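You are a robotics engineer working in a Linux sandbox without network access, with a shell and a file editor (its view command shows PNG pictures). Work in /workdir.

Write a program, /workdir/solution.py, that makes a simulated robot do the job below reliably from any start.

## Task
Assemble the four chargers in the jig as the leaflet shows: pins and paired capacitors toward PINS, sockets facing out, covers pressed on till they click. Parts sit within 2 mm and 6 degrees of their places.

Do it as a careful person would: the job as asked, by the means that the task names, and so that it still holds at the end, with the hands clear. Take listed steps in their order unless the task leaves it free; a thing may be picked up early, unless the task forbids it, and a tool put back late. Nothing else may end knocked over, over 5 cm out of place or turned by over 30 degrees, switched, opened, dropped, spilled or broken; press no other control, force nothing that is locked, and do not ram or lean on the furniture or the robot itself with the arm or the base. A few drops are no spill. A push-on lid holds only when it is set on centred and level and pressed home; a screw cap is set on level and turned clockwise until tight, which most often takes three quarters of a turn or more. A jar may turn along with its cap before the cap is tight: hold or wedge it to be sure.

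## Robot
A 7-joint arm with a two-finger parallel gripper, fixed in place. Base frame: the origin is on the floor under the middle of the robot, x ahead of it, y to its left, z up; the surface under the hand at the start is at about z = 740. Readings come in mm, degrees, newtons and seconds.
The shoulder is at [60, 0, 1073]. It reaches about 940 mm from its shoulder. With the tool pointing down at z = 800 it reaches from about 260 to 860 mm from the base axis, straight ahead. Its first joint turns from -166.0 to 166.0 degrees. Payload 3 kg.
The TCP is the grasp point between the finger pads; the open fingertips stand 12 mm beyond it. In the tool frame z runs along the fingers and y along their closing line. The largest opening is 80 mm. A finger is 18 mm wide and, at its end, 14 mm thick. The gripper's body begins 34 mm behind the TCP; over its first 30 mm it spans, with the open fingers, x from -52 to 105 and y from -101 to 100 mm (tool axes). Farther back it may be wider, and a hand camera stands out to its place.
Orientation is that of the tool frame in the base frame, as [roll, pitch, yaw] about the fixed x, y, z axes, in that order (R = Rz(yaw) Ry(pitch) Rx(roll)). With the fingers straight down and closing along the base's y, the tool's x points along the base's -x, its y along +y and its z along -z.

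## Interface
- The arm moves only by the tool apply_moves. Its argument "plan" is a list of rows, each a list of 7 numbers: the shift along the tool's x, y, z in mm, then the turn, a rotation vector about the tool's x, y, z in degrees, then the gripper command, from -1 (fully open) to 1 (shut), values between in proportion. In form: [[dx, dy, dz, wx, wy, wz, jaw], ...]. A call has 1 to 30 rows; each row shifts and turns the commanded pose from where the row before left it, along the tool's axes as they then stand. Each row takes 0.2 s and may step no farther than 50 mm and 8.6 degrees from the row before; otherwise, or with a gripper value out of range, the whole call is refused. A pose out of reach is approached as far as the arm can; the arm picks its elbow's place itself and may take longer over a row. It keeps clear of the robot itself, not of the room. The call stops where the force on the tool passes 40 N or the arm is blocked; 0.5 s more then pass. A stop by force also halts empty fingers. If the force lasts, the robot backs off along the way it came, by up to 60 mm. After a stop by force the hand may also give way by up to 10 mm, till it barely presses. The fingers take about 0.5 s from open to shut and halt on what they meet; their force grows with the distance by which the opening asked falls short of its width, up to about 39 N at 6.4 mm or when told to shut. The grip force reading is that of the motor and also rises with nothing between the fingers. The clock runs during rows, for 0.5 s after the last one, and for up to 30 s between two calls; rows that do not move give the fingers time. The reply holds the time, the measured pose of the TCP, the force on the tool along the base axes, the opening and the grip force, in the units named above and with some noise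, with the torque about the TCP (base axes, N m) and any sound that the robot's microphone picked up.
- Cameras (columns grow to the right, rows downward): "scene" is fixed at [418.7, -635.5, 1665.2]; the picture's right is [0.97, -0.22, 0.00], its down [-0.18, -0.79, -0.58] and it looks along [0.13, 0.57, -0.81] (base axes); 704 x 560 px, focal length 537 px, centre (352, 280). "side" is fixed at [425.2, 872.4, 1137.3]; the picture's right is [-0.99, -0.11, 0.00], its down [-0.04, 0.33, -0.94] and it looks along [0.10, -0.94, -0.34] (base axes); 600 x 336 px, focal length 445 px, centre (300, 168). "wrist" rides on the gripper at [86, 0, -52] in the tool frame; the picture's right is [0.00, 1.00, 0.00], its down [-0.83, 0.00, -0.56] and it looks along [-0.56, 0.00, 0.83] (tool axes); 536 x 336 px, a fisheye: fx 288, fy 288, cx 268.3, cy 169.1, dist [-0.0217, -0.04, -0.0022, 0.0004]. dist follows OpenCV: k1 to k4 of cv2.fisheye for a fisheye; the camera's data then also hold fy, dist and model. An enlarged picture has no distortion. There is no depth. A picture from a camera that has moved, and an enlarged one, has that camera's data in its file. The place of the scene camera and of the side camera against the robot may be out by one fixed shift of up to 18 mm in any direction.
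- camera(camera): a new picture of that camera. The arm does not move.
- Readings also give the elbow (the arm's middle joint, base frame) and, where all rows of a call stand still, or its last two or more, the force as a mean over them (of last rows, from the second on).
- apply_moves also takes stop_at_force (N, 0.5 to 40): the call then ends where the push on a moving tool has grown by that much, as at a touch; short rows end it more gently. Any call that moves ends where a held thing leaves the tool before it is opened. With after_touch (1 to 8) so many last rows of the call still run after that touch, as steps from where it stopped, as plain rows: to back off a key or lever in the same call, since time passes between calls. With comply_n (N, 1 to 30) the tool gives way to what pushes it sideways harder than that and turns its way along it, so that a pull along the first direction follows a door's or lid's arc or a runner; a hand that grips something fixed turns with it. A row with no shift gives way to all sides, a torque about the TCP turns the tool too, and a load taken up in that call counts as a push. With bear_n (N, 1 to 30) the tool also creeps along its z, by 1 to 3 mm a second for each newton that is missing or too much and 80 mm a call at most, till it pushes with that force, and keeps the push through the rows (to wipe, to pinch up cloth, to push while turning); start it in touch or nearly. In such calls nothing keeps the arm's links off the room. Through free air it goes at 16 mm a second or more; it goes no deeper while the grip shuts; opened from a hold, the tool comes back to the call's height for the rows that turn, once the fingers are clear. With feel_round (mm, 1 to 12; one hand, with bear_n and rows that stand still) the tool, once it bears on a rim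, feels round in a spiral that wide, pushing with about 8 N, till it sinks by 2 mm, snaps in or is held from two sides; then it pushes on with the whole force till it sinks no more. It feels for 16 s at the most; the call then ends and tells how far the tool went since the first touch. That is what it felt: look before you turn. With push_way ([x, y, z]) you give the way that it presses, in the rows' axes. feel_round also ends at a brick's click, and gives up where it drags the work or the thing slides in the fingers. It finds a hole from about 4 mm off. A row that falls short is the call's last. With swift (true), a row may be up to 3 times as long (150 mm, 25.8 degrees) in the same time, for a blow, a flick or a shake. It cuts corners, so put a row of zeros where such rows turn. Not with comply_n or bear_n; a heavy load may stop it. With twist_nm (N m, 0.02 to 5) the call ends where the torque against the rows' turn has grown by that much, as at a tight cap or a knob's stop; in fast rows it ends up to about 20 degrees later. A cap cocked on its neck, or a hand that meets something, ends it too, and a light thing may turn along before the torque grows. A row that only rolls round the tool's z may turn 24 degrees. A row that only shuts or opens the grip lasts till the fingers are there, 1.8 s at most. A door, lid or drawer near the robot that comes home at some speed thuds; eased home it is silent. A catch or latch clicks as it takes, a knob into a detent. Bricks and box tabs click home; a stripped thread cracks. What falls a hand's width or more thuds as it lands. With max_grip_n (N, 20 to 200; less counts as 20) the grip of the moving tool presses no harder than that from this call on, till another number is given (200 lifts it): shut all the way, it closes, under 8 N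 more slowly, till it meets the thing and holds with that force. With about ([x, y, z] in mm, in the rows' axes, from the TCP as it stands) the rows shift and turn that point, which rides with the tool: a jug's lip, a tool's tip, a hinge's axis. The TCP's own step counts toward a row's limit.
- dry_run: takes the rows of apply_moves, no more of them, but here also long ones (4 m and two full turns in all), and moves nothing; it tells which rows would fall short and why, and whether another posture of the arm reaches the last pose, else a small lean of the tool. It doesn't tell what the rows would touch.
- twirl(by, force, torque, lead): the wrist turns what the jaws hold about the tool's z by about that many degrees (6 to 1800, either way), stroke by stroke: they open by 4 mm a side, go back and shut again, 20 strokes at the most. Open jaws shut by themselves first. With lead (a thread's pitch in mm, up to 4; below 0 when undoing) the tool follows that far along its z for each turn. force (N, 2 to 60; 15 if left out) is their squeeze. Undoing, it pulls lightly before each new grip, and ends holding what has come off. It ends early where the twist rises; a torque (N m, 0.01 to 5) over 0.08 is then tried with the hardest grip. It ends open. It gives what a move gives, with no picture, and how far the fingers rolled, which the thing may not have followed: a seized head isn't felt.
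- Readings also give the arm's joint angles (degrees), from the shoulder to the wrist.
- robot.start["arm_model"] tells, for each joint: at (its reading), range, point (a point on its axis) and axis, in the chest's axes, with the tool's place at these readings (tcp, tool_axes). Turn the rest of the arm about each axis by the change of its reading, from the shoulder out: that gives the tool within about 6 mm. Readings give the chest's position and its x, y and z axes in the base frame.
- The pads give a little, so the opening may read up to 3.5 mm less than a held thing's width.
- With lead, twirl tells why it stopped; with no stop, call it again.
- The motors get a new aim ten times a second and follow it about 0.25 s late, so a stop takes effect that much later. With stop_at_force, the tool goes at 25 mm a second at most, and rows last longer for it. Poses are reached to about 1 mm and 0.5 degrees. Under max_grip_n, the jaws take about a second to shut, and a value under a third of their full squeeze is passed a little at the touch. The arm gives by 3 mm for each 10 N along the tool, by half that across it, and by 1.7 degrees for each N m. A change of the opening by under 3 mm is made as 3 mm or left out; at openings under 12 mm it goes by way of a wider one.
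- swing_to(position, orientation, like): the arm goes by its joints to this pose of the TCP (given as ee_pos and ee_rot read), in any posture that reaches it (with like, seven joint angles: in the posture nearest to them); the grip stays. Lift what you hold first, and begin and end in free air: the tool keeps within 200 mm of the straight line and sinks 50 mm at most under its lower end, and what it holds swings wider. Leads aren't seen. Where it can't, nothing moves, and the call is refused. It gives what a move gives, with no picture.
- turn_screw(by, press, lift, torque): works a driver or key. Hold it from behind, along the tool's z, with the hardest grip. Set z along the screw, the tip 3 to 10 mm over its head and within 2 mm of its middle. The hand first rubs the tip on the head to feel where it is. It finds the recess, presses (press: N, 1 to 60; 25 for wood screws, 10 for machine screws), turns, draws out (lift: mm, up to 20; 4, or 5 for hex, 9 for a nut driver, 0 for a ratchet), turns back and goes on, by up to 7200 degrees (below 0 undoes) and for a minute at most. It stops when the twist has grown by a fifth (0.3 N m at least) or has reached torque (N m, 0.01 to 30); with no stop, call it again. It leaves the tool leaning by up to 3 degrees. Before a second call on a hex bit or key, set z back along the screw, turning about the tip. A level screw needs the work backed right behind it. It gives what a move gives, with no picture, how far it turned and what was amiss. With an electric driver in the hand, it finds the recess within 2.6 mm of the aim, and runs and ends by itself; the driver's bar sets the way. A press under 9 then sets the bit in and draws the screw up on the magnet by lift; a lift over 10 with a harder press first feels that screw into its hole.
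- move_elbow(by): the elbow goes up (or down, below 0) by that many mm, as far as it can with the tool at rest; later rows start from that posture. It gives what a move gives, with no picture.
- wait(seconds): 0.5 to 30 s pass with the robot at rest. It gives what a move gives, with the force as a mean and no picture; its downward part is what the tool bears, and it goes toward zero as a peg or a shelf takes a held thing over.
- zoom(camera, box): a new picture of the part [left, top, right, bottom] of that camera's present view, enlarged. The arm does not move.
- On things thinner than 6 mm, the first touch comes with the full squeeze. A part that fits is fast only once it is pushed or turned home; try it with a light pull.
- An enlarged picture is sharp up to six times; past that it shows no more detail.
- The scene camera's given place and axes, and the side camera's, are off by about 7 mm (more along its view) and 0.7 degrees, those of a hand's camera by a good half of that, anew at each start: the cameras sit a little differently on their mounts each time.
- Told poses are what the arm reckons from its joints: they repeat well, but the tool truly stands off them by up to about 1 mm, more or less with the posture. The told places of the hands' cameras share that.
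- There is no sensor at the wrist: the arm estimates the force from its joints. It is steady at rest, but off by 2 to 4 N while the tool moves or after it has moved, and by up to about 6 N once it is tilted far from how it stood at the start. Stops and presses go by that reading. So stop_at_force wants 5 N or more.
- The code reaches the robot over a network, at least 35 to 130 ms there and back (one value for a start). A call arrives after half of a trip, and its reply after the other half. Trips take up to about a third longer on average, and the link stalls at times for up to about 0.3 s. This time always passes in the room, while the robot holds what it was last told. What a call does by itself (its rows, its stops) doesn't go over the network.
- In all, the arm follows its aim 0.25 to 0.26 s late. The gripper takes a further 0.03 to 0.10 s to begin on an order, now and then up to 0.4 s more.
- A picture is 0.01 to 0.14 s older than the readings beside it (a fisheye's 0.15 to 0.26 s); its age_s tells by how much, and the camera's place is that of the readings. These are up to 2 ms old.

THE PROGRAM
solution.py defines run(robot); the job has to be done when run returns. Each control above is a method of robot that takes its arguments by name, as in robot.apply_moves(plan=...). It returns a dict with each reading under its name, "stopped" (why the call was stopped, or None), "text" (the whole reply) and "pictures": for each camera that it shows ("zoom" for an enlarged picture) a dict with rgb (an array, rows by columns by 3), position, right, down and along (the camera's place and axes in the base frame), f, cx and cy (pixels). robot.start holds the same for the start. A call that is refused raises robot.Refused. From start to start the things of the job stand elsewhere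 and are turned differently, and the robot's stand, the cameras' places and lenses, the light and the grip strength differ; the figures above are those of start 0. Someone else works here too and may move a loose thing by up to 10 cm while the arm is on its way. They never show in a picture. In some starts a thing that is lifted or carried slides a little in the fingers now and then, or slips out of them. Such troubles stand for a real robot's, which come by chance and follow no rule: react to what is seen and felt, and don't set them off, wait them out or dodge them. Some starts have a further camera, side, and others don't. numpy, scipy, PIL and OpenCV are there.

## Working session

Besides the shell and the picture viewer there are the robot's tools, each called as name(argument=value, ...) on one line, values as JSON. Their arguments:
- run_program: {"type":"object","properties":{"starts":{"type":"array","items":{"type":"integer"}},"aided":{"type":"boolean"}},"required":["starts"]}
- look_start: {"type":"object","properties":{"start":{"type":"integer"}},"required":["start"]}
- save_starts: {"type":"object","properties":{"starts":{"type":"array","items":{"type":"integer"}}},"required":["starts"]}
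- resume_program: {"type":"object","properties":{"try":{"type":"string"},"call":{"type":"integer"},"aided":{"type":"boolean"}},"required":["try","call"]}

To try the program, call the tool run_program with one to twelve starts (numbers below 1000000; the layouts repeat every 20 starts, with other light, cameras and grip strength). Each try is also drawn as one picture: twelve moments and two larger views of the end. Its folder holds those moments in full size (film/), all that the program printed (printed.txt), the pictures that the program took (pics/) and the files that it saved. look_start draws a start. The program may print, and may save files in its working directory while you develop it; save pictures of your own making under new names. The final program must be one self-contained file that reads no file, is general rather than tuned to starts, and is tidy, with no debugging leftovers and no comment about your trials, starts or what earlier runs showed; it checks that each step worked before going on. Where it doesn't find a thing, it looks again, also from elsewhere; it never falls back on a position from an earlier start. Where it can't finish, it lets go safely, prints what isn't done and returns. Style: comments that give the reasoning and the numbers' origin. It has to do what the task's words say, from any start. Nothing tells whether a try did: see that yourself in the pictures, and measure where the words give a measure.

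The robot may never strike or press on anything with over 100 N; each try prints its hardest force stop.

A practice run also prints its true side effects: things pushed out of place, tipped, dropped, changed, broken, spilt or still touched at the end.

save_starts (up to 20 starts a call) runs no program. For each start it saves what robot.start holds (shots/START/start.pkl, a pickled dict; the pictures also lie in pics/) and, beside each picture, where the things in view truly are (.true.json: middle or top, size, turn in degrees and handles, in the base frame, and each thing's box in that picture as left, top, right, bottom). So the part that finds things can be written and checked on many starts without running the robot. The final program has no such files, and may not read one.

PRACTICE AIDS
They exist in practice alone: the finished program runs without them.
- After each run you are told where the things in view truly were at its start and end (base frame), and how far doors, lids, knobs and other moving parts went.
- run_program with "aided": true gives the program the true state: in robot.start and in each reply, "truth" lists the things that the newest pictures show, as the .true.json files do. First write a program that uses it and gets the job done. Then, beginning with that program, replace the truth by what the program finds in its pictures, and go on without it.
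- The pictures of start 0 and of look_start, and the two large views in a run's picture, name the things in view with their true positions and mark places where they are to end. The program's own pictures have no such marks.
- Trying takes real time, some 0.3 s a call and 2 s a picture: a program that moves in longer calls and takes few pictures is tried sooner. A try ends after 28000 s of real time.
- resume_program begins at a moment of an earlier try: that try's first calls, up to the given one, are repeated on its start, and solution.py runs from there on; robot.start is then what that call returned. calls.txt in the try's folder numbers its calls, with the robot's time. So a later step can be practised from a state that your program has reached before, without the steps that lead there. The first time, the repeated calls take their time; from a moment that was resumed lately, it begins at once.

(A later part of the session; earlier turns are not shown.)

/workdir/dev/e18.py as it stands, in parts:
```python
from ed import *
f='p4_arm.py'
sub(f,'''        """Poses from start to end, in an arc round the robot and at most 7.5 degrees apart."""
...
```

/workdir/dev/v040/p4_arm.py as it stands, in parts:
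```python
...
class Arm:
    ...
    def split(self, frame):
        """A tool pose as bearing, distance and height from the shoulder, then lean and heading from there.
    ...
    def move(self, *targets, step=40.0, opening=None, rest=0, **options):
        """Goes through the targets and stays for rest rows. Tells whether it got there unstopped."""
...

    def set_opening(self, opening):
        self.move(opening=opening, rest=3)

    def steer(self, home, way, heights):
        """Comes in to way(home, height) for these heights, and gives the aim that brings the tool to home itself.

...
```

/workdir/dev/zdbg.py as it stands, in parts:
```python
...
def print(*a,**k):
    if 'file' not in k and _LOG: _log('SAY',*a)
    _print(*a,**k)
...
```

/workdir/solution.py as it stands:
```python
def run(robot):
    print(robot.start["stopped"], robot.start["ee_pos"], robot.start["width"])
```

```bash
cd /workdir/runs; python3 - <<'E'
def load(d):
    L=[l.split() for l in open(d+'/calls.txt')]
    t=[float(l[1]) for l in L]; n=[l[3] for l in L]
    return [(i+1,n[i][0],round(t[i]-(t[i-1] if i else 0),1)) for i in range(len(L))]
for d in ['040_start300','040_start308']:
    c=load(d)[55:]
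    print(d)
    s='';prev=None
    for i,k,t in c:
        if k=='z': s+='|'
        else: s+=(' [%d]'%i if prev=='z' else '')+' %.1f'%t
        prev=k
    print(s)
E
grep -B6 -A6 'limit at 40' 031_start169/log.txt | cut -c1-160; sed -n '/board 4/,/picked/p' 042_start305/log.txt
```

```text
040_start300
 2.3|| [59] 2.3|| [62] 32.7| [64] 1.8 7.9 3.6| [68] 5.4| [70] 3.2| [72] 4.9| [74] 4.7| [76] 33.2 1.0 1.0 1.8 1.5 1.0 3.0 6.6 2.0| [86] 1.6| [88] 1.2 1.0 1.0 1.0 1.4 1.3 1.4 1.0 1.4 1.9| [99] 4.0| [101] 1.3 1.0 1.9 1.6 1.0 1.3 3.2| [109] 1.6| [111] 1.5 1.0 1.0 1.0 1.4 1.5 1.5 1.0 1.2 1.8| [122] 5.3| [124] 1.5 1.0 1.8 1.4 1.1 1.5 5.4| [132] 1.8| [134] 1.4 1.0 1.0 1.0 1.6 1.2 1.4 1.0 1.6 1.9| [145] 5.3| [147] 1.3 1.0 1.8 1.4 1.0 1.5 4.8| [155] 1.8| [157] 1.5 1.0 1.1 1.0 1.4 1.2 1.4 1.0 1.5 1.8| [168] 5.1| [170] 1.5 1.0 1.8 0.9 1.1 1.1 5.5| [178] 1.7| [180] 1.5 1.0 1.0 1.0 1.5 1.4 1.8 1.1 1.4 1.8| [191] 5.1| [193] 1.6 1.0 1.8 1.4 1.0 1.6 6.6 1.0| [202] 2.0| [204] 1.7 1.0 1.0 1.0 1.4 1.2 1.9 1.0 1.4 1.8| [215] 5.5| [217] 1.5 1.1 1.9 1.4 1.0 1.6 4.8| [225] 2.0| [227] 1.9 1.0 1.0 1.0 1.4 1.2 1.8 1.0 1.5 1.8| [238] 34.0| [240] 11.1 1.0 1.8 1.4 1.3 4.1 4.3 2.2 1.4 1.8 4.9| [252] 1.6 1.0 1.8 1.4 1.0 1.3 4.2| [260] 1.8| [262] 1.9 1.0 1.0 1.0 1.5 1.2 1.8 1.0 1.4 1.8| [273] 5.2| [275] 1.6 1.0 1.8 1.4 1.0 1.5 6.7| [283] 1.8| [285] 1.6 1.0 1.0 1.0 1.4 1.2 2.0 1.0 1.4 1.9| [296] 7.5| [298] 1.4 1.0 1.9 1.4 1.2 1.3 6.4| [306] 2.1| [308] 1.7 1.0 1.0 1.1 1.4 1.2 2.0 1.0 1.4 1.8| [319] 6.2| [321] 1.5 1.0 1.8 1.4 1.0 1.5 4.2| [329] 1.9| [331] 1.6 1.0 1.1 1.0 1.4 1.2 2.0 1.1 1.4 1.8| [342] 7.2| [344] 1.4 1.0 1.8 1.4 1.0 1.3 3.4| [352] 2.0| [354] 1.6 1.0 1.0 1.0 1.5 1.2 2.0 1.0 1.4 1.8| [365] 4.3| [367] 1.4 1.0 1.8 1.4 1.0 2.0 3.8| [375] 2.2| [377] 1.5 1.0 1.0 1.1 1.2 1.2 2.1 1.0 1.4 1.8| [388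] 33.2| [390] 28.6 1.0 1.9 1.4 1.0 1.5 2.8 2.3 1.8 1.8 5.1| [402] 1.3 1.1 1.8 1.4 1.1 1.5 6.9 1.4| [411] 1.9| [413] 1.4 1.0 1.0 1.1 1.5 1.2 2.2 1.0 1.4 1.9| [424] 4.8| [426] 1.4 1.0 1.8 1.4 1.0 2.9 6.2| [434] 2.0| [436] 1.7 1.0 1.0 1.0 1.5 1.2 2.0 1.0 1.4 1.9| [447] 5.8| [449] 2.1 1.0 1.8 1.4 1.0 1.7 4.2 2.3 1.4 1.8 4.8| [461] 1.4 1.0 1.8 1.5 1.0 1.5 4.8| [469] 2.0| [471] 1.5 1.0 1.0 1.0 1.5 1.2 2.0 1.0 1.9 1.9| [482] 4.3| [484] 1.4 1.1 1.8 1.4 1.0 1.5 5.0| [492] 1.9| [494] 1.6 1.0 1.0 1.1 1.4 1.2 1.6 2.8 1.4 1.4 1.9 4.3| [507] 1.6 1.2 1.8 1.4 1.0 1.5 3.6| [515] 1.9| [517] 1.8 1.0 1.0 1.0 1.4 1.3 1.6 2.9 1.4 1.2 1.8 4.5| [530] 1.5 1.0 1.9 1.9 1.0 1.2 4.1| [538] 2.1| [540] 1.8 1.0 1.0 1.1 1.4 1.2 1.6 2.8 1.4 1.4 1.8 34.2| [553] 31.0 1.0 1.8 1.4 1.3 1.4 1.6 7.0| [562] 4.7| [564] 5.0| [566] 3.2| [568] 37.0 2.6 1.0 1.0 1.8 1.4 1.0 1.7 3.4 2.3 1.5 1.8 2.4| [582] 1.5 1.0 1.8 1.4 1.0 1.2 5.3| [590] 1.8| [592] 1.8 1.0 1.0 1.1 1.3 1.3 1.6 2.8 1.4 1.4 1.8 1.6 1.4 1.3
040_start308
 2.2|| [59] 2.1|| [62] 34.6| [64] 1.4 1.0 1.7 1.4 1.0 1.2 5.1| [72] 1.7| [74] 1.2 1.0 0.9 1.0 1.4 1.1 1.4 0.9 1.4 1.7| [85] 7.6| [87] 1.4 1.0 1.7 1.4 0.9 1.4 4.0| [95] 1.8| [97] 1.4 1.0 0.9 1.0 1.2 1.1 1.4 0.9 1.2 1.9| [108] 5.6| [110] 1.5 0.9 1.8 1.4 0.9 1.3 5.9| [118] 1.8| [120] 1.5 1.0 0.9 1.0 1.3 1.2 1.4 0.9 1.2 1.8| [131] 5.5| [133] 1.5 0.9 1.8 1.3 1.0 1.5 4.2| [141] 1.8| [143] 1.4 0.9 1.0 1.0 1.3 1.2 1.3 1.0 1.3 1.8| [154] 5.0| [156] 1.4 1.0 1.8 1.3 1.0 1.2 5.5| [164] 1.8| [166] 1.6 0.9 1.0 0.9 1.4 1.2 1.7 1.0 1.3 1.8| [177] 5.0| [179] 1.5 1.0 1.7 1.4 1.0 1.5 4.8| [187] 2.0| [189] 1.8 0.9 1.1 1.0 1.4 1.1 1.8 0.9 1.4 1.7| [200] 5.6| [202] 1.4 1.0 1.7 1.4 0.9 1.6 4.7| [210] 2.1| [212] 1.6 1.0 0.9 1.0 1.4 1.2 1.7 1.0 1.5 1.8| [223] 5.1| [225] 1.5 0.9 1.8 1.4 0.9 3.9 6.6 0.7| [234] 2.1| [236] 1.7 0.9 1.0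 0.9 1.2 1.1 1.8 1.0 1.3 1.8| [247] 9.3| [249] 1.4 1.0 1.7 1.4 1.1 1.2 3.4| [257] 2.0| [259] 1.5 1.0 0.9 1.0 1.3 1.2 2.0 0.9 1.4 1.7| [270] 4.1| [272] 1.4 1.0 1.8 1.3 1.0 1.2 3.0| [280] 1.8| [282] 1.5 1.0 1.0 0.9 1.4 1.1 2.0 1.0 1.3 1.8| [293] 4.0| [295] 1.5 0.9 1.8 1.3 1.0 2.3 6.6 0.7| [304] 1.9| [306] 1.4 1.0 0.9 1.0 1.4 1.1 2.0 0.9 1.2 1.8| [317] 34.2| [319] 31.0 0.9 1.9 1.3 1.0 18.9 6.6 2.0 2.1 1.4 1.7 5.3| [332] 1.3 1.0 1.7 1.4 0.9 1.4 4.8| [340] 1.8| [342] 1.6 0.9 1.0 1.0 1.3 1.2 1.9 1.0 1.3 1.8| [353] 4.0| [355] 1.3 1.0 1.7 1.4 1.1 1.6 3.2| [363] 2.0| [365] 1.5 1.0 0.9 1.0 1.3 1.2 2.0 0.9 1.4 1.7| [376] 4.9| [378] 1.4 1.0 1.8 1.3 1.0 1.5 3.8| [386] 2.1| [388] 1.6 1.0 1.0 0.9 1.4 1.1 2.0 0.9 1.4 1.8| [399] 4.7| [401] 1.3 1.0 1.7 1.4 0.9 3.5 6.6 1.1| [410] 1.9| [412] 1.5 0.9 1.0 0.9 1.4 1.2 1.9 1.0 1.4 1.7| [423] 12.0| [425] 6.7 1.0 1.7 1.4 0.9 2.5 4.2 2.3 1.6 1.7 4.0| [437] 1.5 0.9 1.8 1.4 0.9 3.2 5.3| [445] 1.9| [447] 1.2 1.0 0.9 1.0 1.1 1.2 2.0 0.9 1.2 1.8| [458] 10.0 1.2| [461] 1.4 1.0 1.7 1.4 0.9 1.5 4.6| [469] 1.9| [471] 1.7 0.9 1.0 0.9 1.4 1.2 1.5 2.8 1.3 1.4 1.8 5.0| [484] 1.4 1.0 1.7 1.4 0.9 1.9 4.0| [492] 2.1| [494] 1.7 0.9 1.0 0.9 1.4 1.2 1.5 2.8 1.4 2.1 1.8 4.2| [507] 1.5 0.9 1.8 1.3 1.0 1.4 3.4| [515] 2.1| [517] 1.7 1.0 1.0 0.9 1.4 1.1 1.6 2.7 1.4 1.3 1.8 4.1| [530] 1.4 0.9 1.8 1.3 1.0 1.7 3.5| [538] 1.9| [540] 1.5 0.9 1.1 1.0 1.4 1.1 1.6 2.7 1.4 1.4 1.7 1.6 1.3 1.2
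[519 1139]  PINCH [ 655. -266.  756.] price 20 at [-2.  5. 22.] line -90 pitch -18 roll 0 w 68
[521 1141]    steered [ 0.3  -0.54 -0.13] [ 0.14 -0.02  0.06]
[524 1145]   picked w 66.6
[524 1145]  SET DOWN [ 542. -338.  739.] up [0. 0. 1.] pitch 4 roll 0 tcp z 761 0s
[527 1152]   ! stopped in row 8: the force on the tool changed by as much as was asked; the commanded pos   66.6 [ 547. -334.  761.]
[527 1154]     mv set_down z 760.8 err [0. 0. 0.] 0.0 F [-0.2, 0.3, 1.9] 66.6
[528 1154]   ! stopped in row 1: the force on the tool passed its limit at 40 N (the readings are from af   73.6 [ 547. -334.  761.]
[532 1164]    fit 109 inspect 0.71 | 1.9 1.3 -0.1 -0.0 0.0 0.5
[532 1164]  grip [ 544. -339.  749.] price 0 at [-8. -3. 24.] line 0 pitch -0 roll 0 w 18
[534 1166]    steered [ 0.26  0.52 -0.07] [-0.   -0.    0.12]
[537 1170]   picked w 17.4
[540 1178]    fit 110 line_up_hold 0.64 | 1.0 -0.1 0.2 -0.2 0.6 -0.1
[540 1178]    fit 111 align_jig 0.91 | 0.2 0.2 0.0 -0.0 0.0 -0.0
[219 337] ==  board 4
[221 346]    fit 57 inspect 0.70 | -0.1 0.3 -0.2 -0.0 -0.0 -0.7
[221 346]  grip [ 455. -376.  751.] price 2 at [-8. -3. 24.] line 0 pitch 0 roll -0 w 18
[223 348]    steered [ 0.02 -0.44  0.21] [ 0.08  0.06 -0.07]
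[226 352]   picked w 17.1
```

```bash
cd /workdir/runs; sed -n 218,228p 040_start305/calls.txt; cat 045_start305/calls.txt | tail -8; ls 045_start305; sed -n 168,176p 040_start300/calls.txt
```

```text
218 335.9 s apply_moves
219 335.9 s zoom
220 345.6 s apply_moves
221 345.7 s zoom
222 347.1 s apply_moves
223 348.1 s apply_moves
224 349.9 s apply_moves
225 350.7 s apply_moves
226 351.7 s apply_moves
227 352.9 s apply_moves
228 356.7 s apply_moves
218 336.4 s apply_moves
219 336.5 s zoom
220 346.1 s apply_moves
221 346.2 s zoom
222 347.7 s apply_moves
223 348.7 s apply_moves
224 350.4 s apply_moves
225 351.8 s apply_moves
calls.txt
film
film.png
printed.txt
solution.py
168 326.8 s apply_moves
169 326.9 s zoom
170 328.4 s apply_moves
171 329.4 s apply_moves
172 331.2 s apply_moves
173 332.1 s apply_moves
174 333.2 s apply_moves
175 334.3 s apply_moves
176 339.8 s apply_moves
```

resume_program(try="040_start300", call=173)

```text
start 300: the program ran to its end; ended at 332 s after 0 calls; force stops 1, the hardest at 40 N; side effects: ch board1 is still touched; picture: runs/046_start300/film.png
truly, at the start (base frame, mm): white lower shell middle [453.0, 61.0, 747.0], turned -104.0 degrees; charger board middle [600.0, 221.0, 749.0], turned 16.0 degrees; flat pin block middle [676.0, 128.0, 749.0], turned 95.0 degrees; white socket block middle [840.0, 176.0, 749.0], turned -115.0 degrees; white lower shell middle [468.0, 188.0, 747.0], turned -60.0 degrees; charger board middle [469.0, -426.0, 749.0], turned -85.0 degrees; flat pin block middle [828.0, -107.0, 749.0], turned 112.0 degrees; white socket block middle [837.0, 57.0, 749.0], turned 64.0 degrees; black lower shell middle [725.0, 338.0, 747.0], turned -51.0 degrees; charger board middle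 [534.0, 313.0, 749.0], turned 79.0 degrees; round pin block middle [755.0, 22.0, 749.0], turned -56.0 degrees; black socket block middle [807.0, -158.0, 749.0], turned 168.0 degrees; black lower shell middle [749.0, 193.0, 747.0], turned 4.0 degrees; charger board middle [751.0, -445.0, 749.0], turned -157.0 degrees; round pin block middle [737.0, -232.0, 749.0], turned -176.0 degrees; black socket block middle [400.0, -214.0, 749.0], turned -131.0 degrees
truly, at the end (base frame, mm): white lower shell middle [600.0, -34.0, 757.0], turned -90.0 degrees; charger board middle [600.0, 221.0, 749.0], turned 16.0 degrees; flat pin block middle [676.0, 128.0, 749.0], turned 95.0 degrees; white socket block middle [840.0, 176.0, 749.0], turned -115.0 degrees; white lower shell middle [600.0, 38.0, 757.0], turned 90.0 degrees; charger board middle [469.0, -427.0, 749.0], turned -84.0 degrees; flat pin block middle [828.0, -107.0, 749.0], turned 112.0 degrees; white socket block middle [837.0, 57.0, 749.0], turned 64.0 degrees; black lower shell middle [600.0, -106.0, 757.0], turned -90.0 degrees; charger board middle [534.0, 313.0, 749.0], turned 79.0 degrees; round pin block middle [755.0, 22.0, 749.0], turned -56.0 degrees; black socket block middle [807.0, -158.0, 749.0], turned 168.0 degrees; black lower shell middle [600.0, -178.0, 757.0], turned -90.0 degrees; charger board middle [751.0, -445.0, 749.0], turned -157.0 degrees; round pin block middle [737.0, -232.0, 749.0], turned -176.0 degrees; black socket block middle [400.0, -214.0, 749.0], turned -131.0 degrees
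stopped in row 1: the force on the tool passed its limit at 40 N (the readings are from after the stop); the commanded pose is now the measured one [460.7, -430.9, 764.2] 17.3
```

```bash
cd /workdir/dev; python3 - <<'E'
s=open('p4_arm.py').read()
old='''    def set_opening(self, opening):
        self.move(opening=opening, rest=3)
'''
new='''    def set_opening(self, opening):
        # The jolt of meeting a hard part can stop the call, which halts the fingers; they are then told again.
        if not self.move(opening=opening, rest=3):
            self.move(rest=3)
'''
assert old in s
open('p4_arm.py','w').write(s.replace(old,new))
E
./build.sh p[1-9]_*.py; python3 unused.py; cat p1_geom.py p2_models.py
```

```text
unused def run
unused def __init__
unused def __init__
unused def __init__
unused def __init__
unused def __init__
unused def __init__
unused def __init__
unused def __init__
unused def __init__
unused def __init__
unused def __init__
unused def __init__
"""Assembles four chargers in their jig, in the leaflet's order.

Everything is measured with the hand's camera, by fitting the edges of known shapes to its pictures:
1. Views of the jig from all round, and one touch on its plate, give its pose and the camera's own.
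2. A survey of the table finds the 20 parts and what stands in the way.
3. Each part is looked at again, gripped, measured in the fingers against the jig in the same picture,
   and lowered into its place. A picture then shows that it sits; a cover is pressed till it clicks.
A part that has been moved or has fallen is searched for in any posture. One that cannot be gripped
as it has to go in is first laid down in a better way, or pushed to where it can be gripped.
"""
import collections
import contextlib
import functools
import itertools
import math

import cv2
import numpy as np
from numpy.lib.stride_tricks import sliding_window_view
from scipy import fft, ndimage, sparse
from scipy.spatial import ConvexHull, cKDTree
from scipy.spatial.transform import Rotation


# ---------------------------------------------------------------------------
# Poses: 4 x 4 matrices, in mm and degrees
# ---------------------------------------------------------------------------

def turn(vector):
    return Rotation.from_rotvec(vector, degrees=True).as_matrix()


def turn_of(matrix):
    return Rotation.from_matrix(matrix[:3, :3]).as_rotvec(degrees=True)


def pose(place=(0, 0, 0), axes=None):
    out = np.eye(4)
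    out[:3, 3] = place
    if axes is not None:
        out[:3, :3] = axes
    return out


def flat(x, y, z, yaw=0.0):
    """The pose of something that lies level."""
    return pose((x, y, z), turn((0, 0, yaw)))


def nudge(change):
    """A pose from three shifts and a rotation vector."""
    return pose(change[:3], turn(change[3:6]))


def inv(frame):
    return pose(-frame[:3, :3].T @ frame[:3, 3], frame[:3, :3].T)


def carry(frame, points):
    return np.asarray(points, float) @ frame[:3, :3].T + frame[:3, 3]


def yaw_of(frame):
    return math.degrees(math.atan2(frame[1, 0], frame[0, 0]))


def wrap(angle, period=360.0):
    return (angle + period / 2) % period - period / 2


def unit(vectors):
    return vectors / (np.linalg.norm(vectors, axis=-1, keepdims=True) + 1e-12)


def norm(vector):
    return float(np.linalg.norm(vector))


def raised(frame, by):
    return flat(0, 0, by) @ frame


def apart(a, b):
    """The angle between two poses' axes."""
    return math.degrees(math.acos(np.clip(((a[:3, :3] * b[:3, :3]).sum() - 1) / 2, -1, 1)))


def between(a, b):
    """The angles between unit vectors."""
    return np.degrees(np.arccos(np.clip(np.sum(a * b, axis=-1), -1, 1)))


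def swing(a, b):
    """The shortest turn from one direction to another, as a rotation vector."""
    axis = np.cross(a, b)
    return unit(axis) * math.degrees(math.atan2(norm(axis), np.dot(a, b)))


def directions(step):
    """Unit vectors spread evenly over the sphere, about step degrees apart, from straight up on."""
    count = int(4 * math.pi / math.radians(step) ** 2)
    z, around = 1 - 2 * np.arange(count) / count, np.arange(count) * math.pi * (3 - math.sqrt(5))
    return np.column_stack([np.sqrt(1 - z * z) * np.cos(around), np.sqrt(1 - z * z) * np.sin(around), z])


# ---------------------------------------------------------------------------
# Shapes: every thing is a union of convex solids
# ---------------------------------------------------------------------------

# Rough RGB of each material. They only tell which way the colour steps across an edge.
BLUE, METAL, ORANGE = (55, 95, 135), (175, 185, 195), (150, 85, 30)
WHITE, BLACK, CARD = (165, 172, 175), (40, 43, 48), (160, 160, 120)
OLIVE, YELLOW, TEAL = (60, 72, 42), (200, 220, 130), (25, 95, 90)
ANY = (np.nan,) * 3


def rect(x0, x1, y0, y1, z):
    return [(x0, y0, z), (x1, y0, z), (x1, y1, z), (x0, y1, z)]


def level(outline, z):
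    return [(x, y, z) for x, y in outline]


def loft(tone, *rings):
    """A convex solid through rings with the same number of corners."""
    return tone, np.array(rings, float)


def box(tone, x0, x1, y0, y1, z0, z1):
    return loft(tone, rect(x0, x1, y0, y1, z0), rect(x0, x1, y0, y1, z1))


def circle(a, b, radius):
    return [(a + radius * math.cos(t), b + radius * math.sin(t)) for t in np.arange(12) * math.pi / 6]


def post(tone, x, y, radius, z0, z1):
    return loft(tone, level(circle(x, y, radius), z0), level(circle(x, y, radius), z1))


def rod(tone, outline, x0, x1):
    """An outline in (y, z), drawn out along x."""
    return loft(tone, *[[(x, y, z) for y, z in outline] for x in (x0, x1)])


def mirrored(solids, *axes):
    """The solids together with their mirror images in each of the axes."""
    for axis in axes:
        solids = solids + [(tone, rings * np.where(np.arange(3) == axis, -1, 1)) for tone, rings in solids]
    return solids


def moved(solids, frame):
    return [(tone, carry(frame, rings)) for tone, rings in solids]


class Shape:
    """Convex solids, with their faces for casting rays and their edges for matching pictures."""

    def __init__(self, solids):
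        self.tones = np.array([tone for tone, _ in solids], float)
        self.corners = [rings.reshape(-1, 3) for _, rings in solids]
        faces = [np.unique(ConvexHull(c).equations.round(4), axis=0) for c in self.corners]
        most = max(map(len, faces))
        self.faces = np.array([f[np.arange(most) % len(f)] for f in faces], np.float32)
        self.edges = np.concatenate([self.edges_of(rings) for _, rings in solids])
        every = np.concatenate(self.corners)
        self.low, self.high = every.min(0), every.max(0)
        self.middle = (self.low + self.high) / 2
        self.radius = norm(self.high - self.low) / 2

    @staticmethod
    def edges_of(rings):
        around = np.stack([rings, np.roll(rings, -1, axis=1)], axis=2).reshape(-1, 2, 3)
        along = np.stack([rings[:-1], rings[1:]], axis=2).reshape(-1, 2, 3)
        return np.concatenate([around, along])

    def samples(self, spacing):
        """Points along the edges, with the edges' directions and the length each point stands for."""
        span = self.edges[:, 1] - self.edges[:, 0]
        length = np.linalg.norm(span, axis=1)
        count = np.where(length > 0.45 * spacing, np.maximum(1, np.round(length / spacing)), 0).astype(int)
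        edge = np.repeat(np.arange(len(count)), count)
        share = (np.arange(len(edge)) - np.repeat(np.cumsum(count) - count, count) + 0.5) / count[edge]
        return self.edges[edge, 0] + span[edge] * share[:, None], unit(span[edge]), length[edge] / count[edge]


def skin(solids):
    """Points all over these solids, at most 1 mm apart."""
    points = [np.zeros((0, 3))]
    for _, rings in solids:
        corners = rings.reshape(-1, 3)
        for triangle in corners[ConvexHull(corners).simplices]:
            sides = np.linalg.norm(np.roll(triangle, 1, 0) - np.roll(triangle, 2, 0), axis=1)
            a, b, c = np.roll(triangle, -sides.argmax(), 0)
            s, t = np.meshgrid(*[np.linspace(0, 1, 2 + int(norm(end - a))) for end in (b, c)])
            inside = s + t < 1.001
            points.append(a + np.outer(s[inside], b - a) + np.outer(t[inside], c - a))
    return np.vstack(points)


def cast(bodies, origin, rays):
    """First hit of each unit ray on a list of (shape, pose): distance, face normal and tone."""
    depth = np.full(len(rays), np.inf)
    normal = np.zeros((len(rays), 3))
    tone = np.full((len(rays), 3), np.nan)
    for shape, frame in bodies:
        start = carry(inv(frame), origin)
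        local = (rays @ frame[:3, :3]).astype(np.float32)
        for faces, corners, colour in zip(shape.faces, shape.corners, shape.tones):
            # Only the rays that pass the solid's bounding ball are cut with its faces.
            middle = corners.mean(0)
            reach = np.linalg.norm(corners - middle, axis=1).max()
            near = np.flatnonzero(norm(middle - start) ** 2 - (local @ (middle - start)) ** 2 < reach ** 2 + 1)
            if not len(near):
                continue
            slope = local[near] @ faces[:, :3].T
            cut = -(faces[:, :3] @ start + faces[:, 3]) / np.where(abs(slope) < 1e-9, 1e-9, slope)
            enter = np.where(slope <= -1e-9, cut, -np.inf)
            first = enter.max(1)
            hit = (first < np.where(slope > -1e-9, cut, np.inf).min(1)) & (first > 0) & (first < depth[near])
            depth[near[hit]] = first[hit]
            face = faces[enter[hit].argmax(1), :3]
            normal[near[hit]] = face @ frame[:3, :3].T
            # An underside lies in shadow or, as on a board, has another colour.
            tone[near[hit]] = np.where(face[:, 2:] < -0.9, ANY, colour)
    return depth, normal, tone


# ---------------------------------------------------------------------------
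# The parts, the jig and the hand. All sizes were measured in close pictures of the parts.
# A part's frame stands under it, with x toward PINS once it is in its place.
# ---------------------------------------------------------------------------

PLATE = 10.0                                # the jig plate's thickness
NESTS = (108.0, 36.0, -36.0, -108.0)        # y of nests 1 to 4, on a 72 mm pitch
FLOOR, RIM = 2.6, 14.0                      # heights of a shell's floor and of its walls
SLOT = 45.6                                 # the slots for a block's tabs, from a shell's middle
LIP = 4.0                                   # how far a cover's lips reach into the shell
FINGERTIP = 12.0                            # beyond the TCP


def wall_outline(inner):
    """A side wall of a shell or cover from above; the outer corners have a 3 mm radius."""
    return [(-51.9, inner), (51.9, inner), (51.1, 22.1), (49, 22.95), (-49, 22.95), (-51.1, 22.1)]


def shell_solids(tone):
    wall = loft(tone, level(wall_outline(20.4), 0.6), level(wall_outline(20.4), RIM))
    ribs = [box(tone, 38.7, 43.87, 17.35, 20.5, 1, RIM), box(tone, 47.33, 52, 17.35, 20.5, 1, RIM)]
    return mirrored([wall] + mirrored(ribs, 0), 1) + [box(tone, -52, 52, -20.4, 20.4, 0.2, FLOOR)]


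def cover_solids(tone):
    def top(inset, z):
        quarter = np.array([(52 - inset, 20), (51.1 - 0.7 * inset, 22.1 - 0.7 * inset), (49, 22.95 - inset)])
        half = np.vstack([quarter, quarter[::-1] * (-1, 1)])
        return level(np.vstack([half, -half]), z)

    side = [loft(tone, level(wall_outline(20.4), LIP), level(wall_outline(20.4), 12)),
            box(tone, -38, 38, 18.6, 20.2, 0, 12)] + mirrored([box(tone, 47.3, 52, 17.3, 20.5, LIP, 12)], 0)
    return mirrored(side, 1) + [loft(tone, top(0, 11.4), top(0, 13.3), top(0.7, 14))]


def block_solids(tone):
    """What pin and socket blocks share: a body with a tab at each end, bevelled below."""
    body = loft(tone, rect(-6.1, 6.1, -16.2, 16.2, 0), rect(-6.4, 6.4, -17, 17, 1), rect(-6.4, 6.4, -17, 17, 18),
                rect(-6.2, 6.2, -16.4, 16.4, 18.7))
    tabs = loft(tone, rect(-0.8, 0.8, -19.2, 19.2, 0), rect(-1.53, 1.53, -20.08, 20.08, 1),
                rect(-1.53, 1.53, -20.08, 20.08, 11.35))
    return [body, tabs]


def flat_pin_solids(z):
    """The pins' sides mirror whatever lies round them, so only their bright upper edges are modelled, at height z."""
    return block_solids(WHITE) + mirrored([box(METAL, 6, 22.2, 5.6, 7.1, z - 0.2, z + 0.2)], 1)


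def round_pin_solids():
    plug = rod(BLACK, [(-17.7, 7), (-12.5, 0.1), (12.5, 0.1), (17.7, 7), (12.5, 14), (-12.5, 14)], 6.3, 24.4)
    pin = [rod(BLACK, circle(9.5, 7, 1.9), 24, 34), rod(ANY, circle(9.5, 7, 2), 34, 42.5)]
    return block_solids(BLACK) + [plug] + mirrored(pin, 1)


TRANSFORMER = flat(-7.85, -3.2, 0, -2.4)    # on the board


def board_solids():
    taper = [(-11, -18.95), (-3, -18.95), (19, -18.4), (38, -18.4), (38, 18.4), (19, 18.4), (-3, 18.95), (-11, 18.95)]
    card = [loft(CARD, level(taper, 1.6), level(taper, 2.9)), box(CARD, -38, -11, -18.95, 18.95, 1.6, 2.9)]
    ears = [box(CARD, x0, x1, -20, 20, 1.6, 2.9) for x0, x1 in ((-38, -35), (-11, -5), (37.3, 38))]
    transformer = [box(BLACK, -10, 9, -8, 8, 2.9, 5.6), box(OLIVE, -7.6, 7.6, -8.9, 8.9, 5.6, 14.4),
                   box(BLACK, -7.3, 7.3, -8.1, 8.1, 14, 16.3), box(YELLOW, -5.3, 5.3, -5.3, 5.3, 16, 17.4)]
    cans = [post(BLACK, 27.05, -1.76, 4.75, 2.9, 18.2), post(BLACK, 21.0, -12.76, 4.75, 2.9, 18.2),
            post(TEAL, -31.3, 9.77, 4.75, 2.9, 15.8)]
    return card + ears + moved(transformer, TRANSFORMER) + cans


def small_components():
    """The board's chips, disc capacitors and other low parts, and the solder joints that it stands on."""
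    return [box(ANY, -37, 37, -18, 18, 2.9, 6.5), box(ANY, -14, 2, -17, -13, 6, 10.5),
            box(ANY, -33, -25, -2, 2, 6, 10.5), box(ANY, 28, 34, -14, -8, 6, 9), post(ANY, 15.5, 9.6, 3, 6, 10.5),
            box(ANY, -34, 34, -15, 15, 0, 1.6)]


def jig_solids():
    """The jig, from the plate's top under the middle of the row of nests."""
    bar = rod(ORANGE, [(23.5, 0), (29, 0), (29, 6.8), (25, 6.8), (23.5, 4.8)], 32.05, 57.9)
    end = loft(ORANGE, rect(52.5, 57.9, 18.5, 26, 0), rect(52.5, 57.9, 18.5, 26, 4.8), rect(54, 57.9, 18.5, 26, 6.8))
    nest = mirrored([bar, end], 0, 1) + [box(ORANGE, 53.1, 68.85, -14.85, 14.85, 0, 2.1)]
    return [s for y in NESTS for s in moved(nest, flat(0, y, 0))] + [box(METAL, -69.5, 81.5, -159.3, 159.3, -PLATE, 0)]


def fingers(width):
    """The two fingers at this opening, in the tool frame; above its tip a finger slants outward."""
    y = width / 2
    tip = box(ANY, -10, 10, y + 0.7, y + 15, -10, FINGERTIP + 0.8)
    shank = loft(ANY, rect(-13, 13, y + 13, y + 30, -36), rect(-10, 10, y + 6, y + 16, -6))
    return Shape(mirrored([tip, shank], 1))


def patch(x0, x1, y0, y1, z, pitch):
    """Points on a rectangle and on its mirror image in y."""
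    xs, ys = [np.linspace(a, b, 2 + int((b - a) / pitch)) for a, b in ((x0, x1), (y0, y1))]
    return [(x, side * y, z) for x in xs for y in ys for side in (1, -1)]


# Points on the shut fingers, and on the rest of the hand with its camera, in the tool frame.
FINGERS = np.array(patch(-9, 9, 0.01, 14, FINGERTIP, 3.5) + patch(-9, 9, 0.01, 14, 5, 6) + patch(-9, 9, 0.01, 14, -3, 6)
                   + patch(-11, 11, 9, 23, -18, 12))
HAND = np.array(patch(-27, 27, 9, 101, -34, 18) + patch(-34, 34, 9, 101, -60, 30) + patch(-54, -30, 9, 30, -48, 25)
                + patch(72, 112, 0, 16, -40, 20) + patch(40, 112, 0, 16, -75, 25) + patch(-55, 55, 25, 55, -110, 55)
                + [point for z in range(-80, -221, -20) for point in level(circle(0, 0, 55), z)])


def finger_points(opening):
    """FINGERS at an opening, or at each of an array of openings."""
    return FINGERS + np.multiply.outer(np.divide(opening, 2), np.sign(FINGERS) * (0, 1, 0))


def hand_pose(place, heading, pitch=0.0, roll=0.0):
    """The tool pointing down, its camera looking toward heading; pitch > 0 lifts the camera."""
    return pose(place, turn((0, 0, heading)) @ np.diag([-1.0, 1, -1]) @ turn((roll, 0, 0)) @ turn((0, pitch, 0)))


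# Where a part is held to be put in, the jaws shutting along its y: the middle of the grip, its
# width, and the heights of the fingertips and of the top of what they hold.
Handle = collections.namedtuple("Handle", "x y width tips top")

UP = np.array([0.0, 0.0, 1.0])


class Kind:
    """A kind of part.

    seat: its pose in the shell; entry: how far over that it first meets it. clutter: solids that
    are in the fingers' way but neither serve as a grip nor show as edges. upturned: its solids as they
    show when it lies upside down.
    """

    def __init__(self, name, role, solids, seat, entry, handle, clutter=(), upturned=None):
        self.name, self.role = name, role
        self.shape, self.upturned = Shape(solids), Shape(upturned or solids)
        self.seat, self.entry, self.handle = seat, entry, handle
        self.skin, self.clutter = skin(solids), skin(clutter)
        whole = np.vstack(self.shape.corners + [rings.reshape(-1, 3) for _, rings in clutter])
        self.hull = whole[ConvexHull(whole).vertices]
        self.either_way = role in ("shell", "cover")
        # Against the table's blue, white parts are 1.05 times as bright or more, black ones under 0.8.
        self.brightness = {WHITE: (0.85, 9), BLACK: (0, 1.05), CARD: (0, 9)}[solids[0][0]]

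    def body(self, frame):
        return self.upturned if frame[2, 2] < -0.3 else self.shape, frame

    def half_turn(self, axis):
        """Half a turn about its own x, y or z (0, 1, 2) that leaves it where it is."""
        core = pose(self.shape.middle * UP)
        return core @ pose(axes=turn(180 * np.eye(3)[axis])) @ inv(core)


# Boards and blocks end up between the shell's walls, so they are held by what stays above the rim:
# 14 - 2.6 = 11.4 mm over their feet, and 0.5 mm to spare.
DEPTH = RIM - FLOOR
BY_ENDS = Handle(0, 0, 34, DEPTH + 0.5, 18.7)
BY_TRANSFORMER = Handle(*TRANSFORMER[:2, 3], 17.8, DEPTH + 0.5, 17.4)
TONES = {"white": WHITE, "black": BLACK}
SHELLS = {colour: Kind(colour + " shell", "shell", shell_solids(tone), np.eye(4), 6.8, Handle(0, 0, 46, 3, RIM))
          for colour, tone in TONES.items()}
BOARDS = dict.fromkeys(TONES, Kind("board", "board", board_solids(), flat(0, 0, FLOOR), DEPTH - 1.6, BY_TRANSFORMER,
                                   small_components()))
PINS = {"white": Kind("flat pin block", "pins", flat_pin_solids(12.8), flat(SLOT, 0, FLOOR), DEPTH, BY_ENDS,
                      mirrored([box(ANY, 6, 22.2, 5.6, 7.1, 6.5, 13)], 1), flat_pin_solids(6.7)),
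        "black": Kind("round pin block", "pins", round_pin_solids(), flat(SLOT, 0, FLOOR), DEPTH, BY_ENDS)}
SOCKETS = {colour: Kind(colour + " socket block", "socket", block_solids(tone), flat(-SLOT, 0, FLOOR), DEPTH, BY_ENDS)
           for colour, tone in TONES.items()}
# A cover's lips pass the tops of the blocks, 21.3 mm up, 11.3 mm before it is home.
COVERS = {colour: Kind(colour + " cover", "cover", cover_solids(tone), flat(0, 0, RIM - LIP), 11.3,
                       Handle(0, 0, 46, LIP + 1.5, RIM)) for colour, tone in TONES.items()}
JIG = Shape(jig_solids())

# The leaflet: white chargers with flat pins in nests 1 and 2, black ones with round pins in 3 and 4;
# steps 2 to 6 put in all shells, then all boards, pin blocks, socket blocks and covers.
COLOURS = ("white", "white", "black", "black")
STEPS = (SHELLS, BOARDS, PINS, SOCKETS, COVERS)


class Part:
    def __init__(self, kind, frame):
        self.kind, self.frame = kind, frame

    @property
    def body(self):
        return self.kind.body(self.frame)

    @property
    def middle(self):
        return carry(self.frame, self.kind.shape.middle)
```

```bash
cd /workdir/dev; grep -n '#\|"""' p3_fit.py p5_calib.py p6_survey.py p7_plan.py p8_hunt.py | grep -v -- '------' | cut -d: -f3- | sed 's/^ *//' | cut -c1-170
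```

```text
# Pictures, and fitting a shape's edges to them
"""An enlarged (so undistorted) picture with the pose of its camera."""
self.hand = hand                                                  # the fingers, which hide things
self.centre = np.array([picture["cx"], picture["cy"]]) - 0.5      # as an array index
@functools.lru_cache(maxsize=6)         # at 3 MB each, only those in use are kept
"""The picture with its grain smoothed out."""
"""The image's values at a two-dimensional array of pixels."""
"""Millimetres to a pixel at this point."""
"""Casts a ray this gap to either side of each point.
"""
"""Which of these edge points show from the eye, the direction across each, and its colour step."""
"""For each visible edge point of a shape, the strongest colour steps found across it."""
# Steps between dark faces are small, so each is weighed against the brightness around it.
# Steps under about 4 levels a pixel may be grain or soft shadow; faint neighbours of a strong
# step count for less.
"""How far each point moves across its edge for each of the six changes of nudge() to frame."""
"""Least squares on the nearest steps, with an ever narrower tolerance and a pull to the prior."""
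# Neighbouring points share their errors, so each counts as if it were 0.5 mm off.
# support: the share of the expected edges that the pictures show. evidence: the length of those found
# less that of those missed, which lets a shape with more edges win over a plainer one that also fits.
SEEN = 0.42         # a shape at its true pose has 0.5 to 0.9 support, at a wrong one under 0.4
"""The pose near frame at which the shape's edges lie best on the pictures' edges.
"""
# Many starts keep the fit off the wrong one of two parallel edges.
"""The jig as one view has it. The camera may sit 10 mm off, which is 20 between opposite views."""
"""Shifts the jig, and the camera on its mount, so that the views roughly agree on where the jig is."""
# The last rows keep the mount's shift small where the views leave it open, as along the vertical.
"""Finds the jig's pose and the camera's seat on its mount from views of the jig from all round.
"""
# Unknowns: the jig, the mount, and a small shift per view for the arm's own error.
# Finding things on the table
"""A level grid of square cells round a frame: columns along its x, rows along its y."""
"""The outline from above of each solid of these bodies, in cells."""
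"""An image of the view as it falls on the grid at this height over it, and 0 where it ends."""
"""Fills the convex hull of each set of pixels."""
"""Where the pattern of the jig's orange guides matches a wide view best, and how well (-1 to 1)."""
laid[::2] += 0.02                   # faint stripes, or the match would be undefined on blank ground
"""The middling colour of a band round the jig, most of which is bare table."""
# Images of 0 and 1: not hidden by the fingers; covered by a thing; bare table; white; the pink pad.
"""Sorts a view's pixels by their colour against the table's, which takes out the light and the camera."""
# White, black and card are all greyer than the blue table, by 1.5 and more. Upright black faces
# mirror its blue, but are half as bright as the table beside them, while shadows are soft.
thing[np.bincount(gaps.ravel())[gaps] < 400] = 1            # blue ports and capacitors
# Of the pale things, white has 1.45 times as much red as green and the pad 1.9 times.
"""Where the shape's plan is covered and a band round it is bare.
"""
"""The closest views that show the point with room round it and clear of the fingers."""
"""Above 0 if a socket block at this pose shows its blue port toward -x and its gold strips toward +x."""
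# On the face: the port's tongue, the two strips, and plain plastic.
"""Edges do not tell a socket block's two faces apart, but their colours do."""
"""What views from all round tell about the table: its parts, its bare places, and all else on it."""
# The sheet covers what the arm can reach on the jig's side.
# A cell is covered if nearly all views agree; beside a thing, some see the table.
self.top = np.maximum(known, self.votes(self.masks.bare, 0)) > 0.5          # where there is table
# What no view shows counts as taken, but for the strip at the robot's own foot.
"""The places of small things that were not recognised, those nearest in size to this kind first."""
"""Takes a part that was found later out of the things that stand in the way."""
"""How high the things that are not parts may stand."""
# Each reaches at most to where some view looks past it onto the table or the low pad, and
# none but the leaflet is taller than the bins' 120 mm.
# The pad's tallest component stands 40 mm high.
# The leaflet leans back from its foot, rising 1.22 mm for each mm.
# At their sides, the bins' rims overhang their feet by 9 mm.
"""The cells of the largest patch that most views show in this colour, if it is over 10 cm square."""
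"""Tries each kind wherever its plan matches, and keeps those that the edges bear out best."""
# A plan that matches 0.1 better is worth 20 mm of edges.
# Room to move in, and grasps. Choices are weighed by prices; from 100 on a choice is out.
"""The heights of everything on the table, for telling how much room there is round a point."""
"""How far each point is, sideways, from anything that stands higher; below 0 inside it."""
"""A price for too little room, at this pose or for each shift of it along its own axes.
"""
"""The arm's strain, and a price for its wrist coming down on things.
"""
RESTING = 12.0      # the price of setting a part down once more to take it anew
SPARES = (7, 3.5)   # room between each open finger and the part: ample, or where space is short
"""The tool on a handle, in the part's frame: the pads' lowest corner over its middle."""
"""Where the pads would hold a part firmly, for a tool that is shifted from this pose at its middle.
"""
# A pad covers x from -9 to 9 and z from -9 to 12. A window of 15 x 17 cells is 1.5 mm larger all
# round, and its core as much smaller: what the pad may meet, and what it is sure to meet.
# The fingertips go from 3 mm into the part on, but stop before it meets the hand, 46 mm behind them.
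touch = core > face[:, None, None] - 1          # the pads give by 1 mm and more
# A part that rises on beyond the core would meet the pad's edge with a slope, and be squeezed out.
# Contacts that do not face each other turn the part, unless friction holds it: safe to 20 degrees.
# A grip on a thin wall could not be told from an empty one.
"""For a part let go with each direction of SPHERE pointing up: which is up once it lies, and a price."""
# It rolls onto the face that is under its middle, and on from there till it stays.
# Each quarter turn from upright takes another pinch to undo. Where its weight lies is only known
# roughly, so the worst of the 19 nearest directions counts, which are within 7 degrees.
# How the hand can lean: at -24 degrees of pitch its camera nears the table, at 26 of roll its side.
"""Prices of how a part at this pose in the tool comes to lie, if it is let go at each of LEANS."""
"""Prices of setting such a part down by each of LEANS; with shifts of the tool there is a row for each."""
# Where the opened fingers or the hand reach lower than the part, it has that far to fall.
"""Orientations of the hand to try for a pinch, with their prices, cheapest first."""
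"""A level pose at this place whose y runs along the frame's."""
"""The cheapest grasp under the limit, or None; extra(tool) adds to the price.
"""
# Pitch leaves the pads flat on the part, but lifts one corner; 4.5 mm must stay in their grip.
# Skip what no shift along the part could make good.
# The fingers want room on their way in, at the grip, and as they shut.
"""For setting a part down at the origin with this lean: the tool's pose, and the part's once it lies."""
# It rolls about its lowest point.
"""Grasps by which a part that lies at the origin may be taken again."""
# One that is not yet upright is taken with the camera low on the side of its top, to be pitched up.
"""How far each cell is from the nearest thing or edge of the table."""
"""Where on the table to let go of the held part: the tool's pose, and the part's once it has settled.
"""
# 30 mm round the part let the fingers down; it is kept off the ends of the arm's reach.
# Few places suit a hand that is pitched far over, so the best of the gentler leans are tried as well.
"""The likeliest ways to push a part to a better place: a price, the spot for a fingertip, and the shift."""
# The part should meet nothing on its way, and end clear of other things and nearer to 520 mm
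# from the shoulder, the middle of the reach. It is pushed by about half its length, or nearly all.
# The finger comes down 12 mm behind the part; far off its middle it would turn it more than move it.
"""For a part that no grasp will do for: the tool's pose behind it, its opening, and the shift; or None."""
# Either the shut fingers push or one of the open ones, which stands 47 mm out and so can reach farther.
# The lowest edge of a pitched fingertip is 9 mm off its middle.
"""Poses from over start to over end, for a hand whose outline is these points in the tool frame.
"""
# A way is not blamed for a strain that its ends have anyway.
# Searching for a part that has fallen, and may lie any way up or lean on anything
SLANTS = 8          # edges are sorted by their direction in the picture, 22.5 degrees to a class
TILE = 33.0         # the search goes by squares of this size, within which perspective hardly changes
"""The edges in a view that none of the bodies accounts for.
"""
MARGIN = 30     # blank cells round the maps, more than any shift within a tile
even = 16 * np.sqrt(view.soft + 4)          # evens out the steps between dark and between bright faces
# Sobel's kernel gives 8 times the step: edges start at 5 levels a pixel and are followed down to 3.
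"""Where points fall, as indices into one flattened map."""
"""All the ways a kind of part may be turned, and the edges that it shows from each side."""
# Steps of turn that move the part's ends by 7 mm at most.
# Half a turn about its own axis is enough for a part that looks the same from both ends.
# Parts mostly lie flat, so those postures come first.
# Each posture is placed with its middle over the origin and its lowest point level with it.
"""How well the edges of each posture in a batch fall on the stray ones, at each of these shifts from centre."""
# Points that share a cell and a slant share a column, so all postures take one matrix product;
# it is done in slices to spare memory.
"""Whether a part at this pose rests on something without reaching into anything, give or take leeway."""
# The map has no hollows, such as that under a pin, so a few of the points may seem to be inside things.
"""The likeliest poses of a part within the tiles at these centres, no two of them alike."""
# The part's lowest point is on the table, or on one of the things that stand round here.
"""The pose of a part of this kind that lies within 11 cm of the place, or None; bodies is all else.
"""
# Turned over, or slid along by the 8.6 mm pitch of a shell's ribs, a part fits nearly as well.
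# Farther tiles and steeper postures are only searched while nothing convincing has turned up.
# Among so many postures some fit by chance, with up to 0.5 support; the true one has 0.6 or more.
```

```bash
cd /workdir/dev; mkdir -p v047; cp p[1-9]_*.py ../solution.py v047/; grep -c '_log\|pickle\|open(' ../solution.py; md5sum ../solution.py; python3 -c "import ast;ast.parse(open('/workdir/solution.py').read())"; tail -12 ../solution.py
```

```text
0
bc4da424b108603e82feecd5335ae00f  ../solution.py
            lacking = ", ".join(kind.name for kind, other in self.due() if other == nest)
            print("Nest %d: %s." % (nest + 1, "not done, it lacks " + lacking if lacking else "assembled"))


def run(robot):
    job = Job(robot)
    try:
        job.work()
    except (Trouble, robot.Refused) as trouble:
        print("Giving up: %s." % trouble)
    finally:
        job.finish()
```

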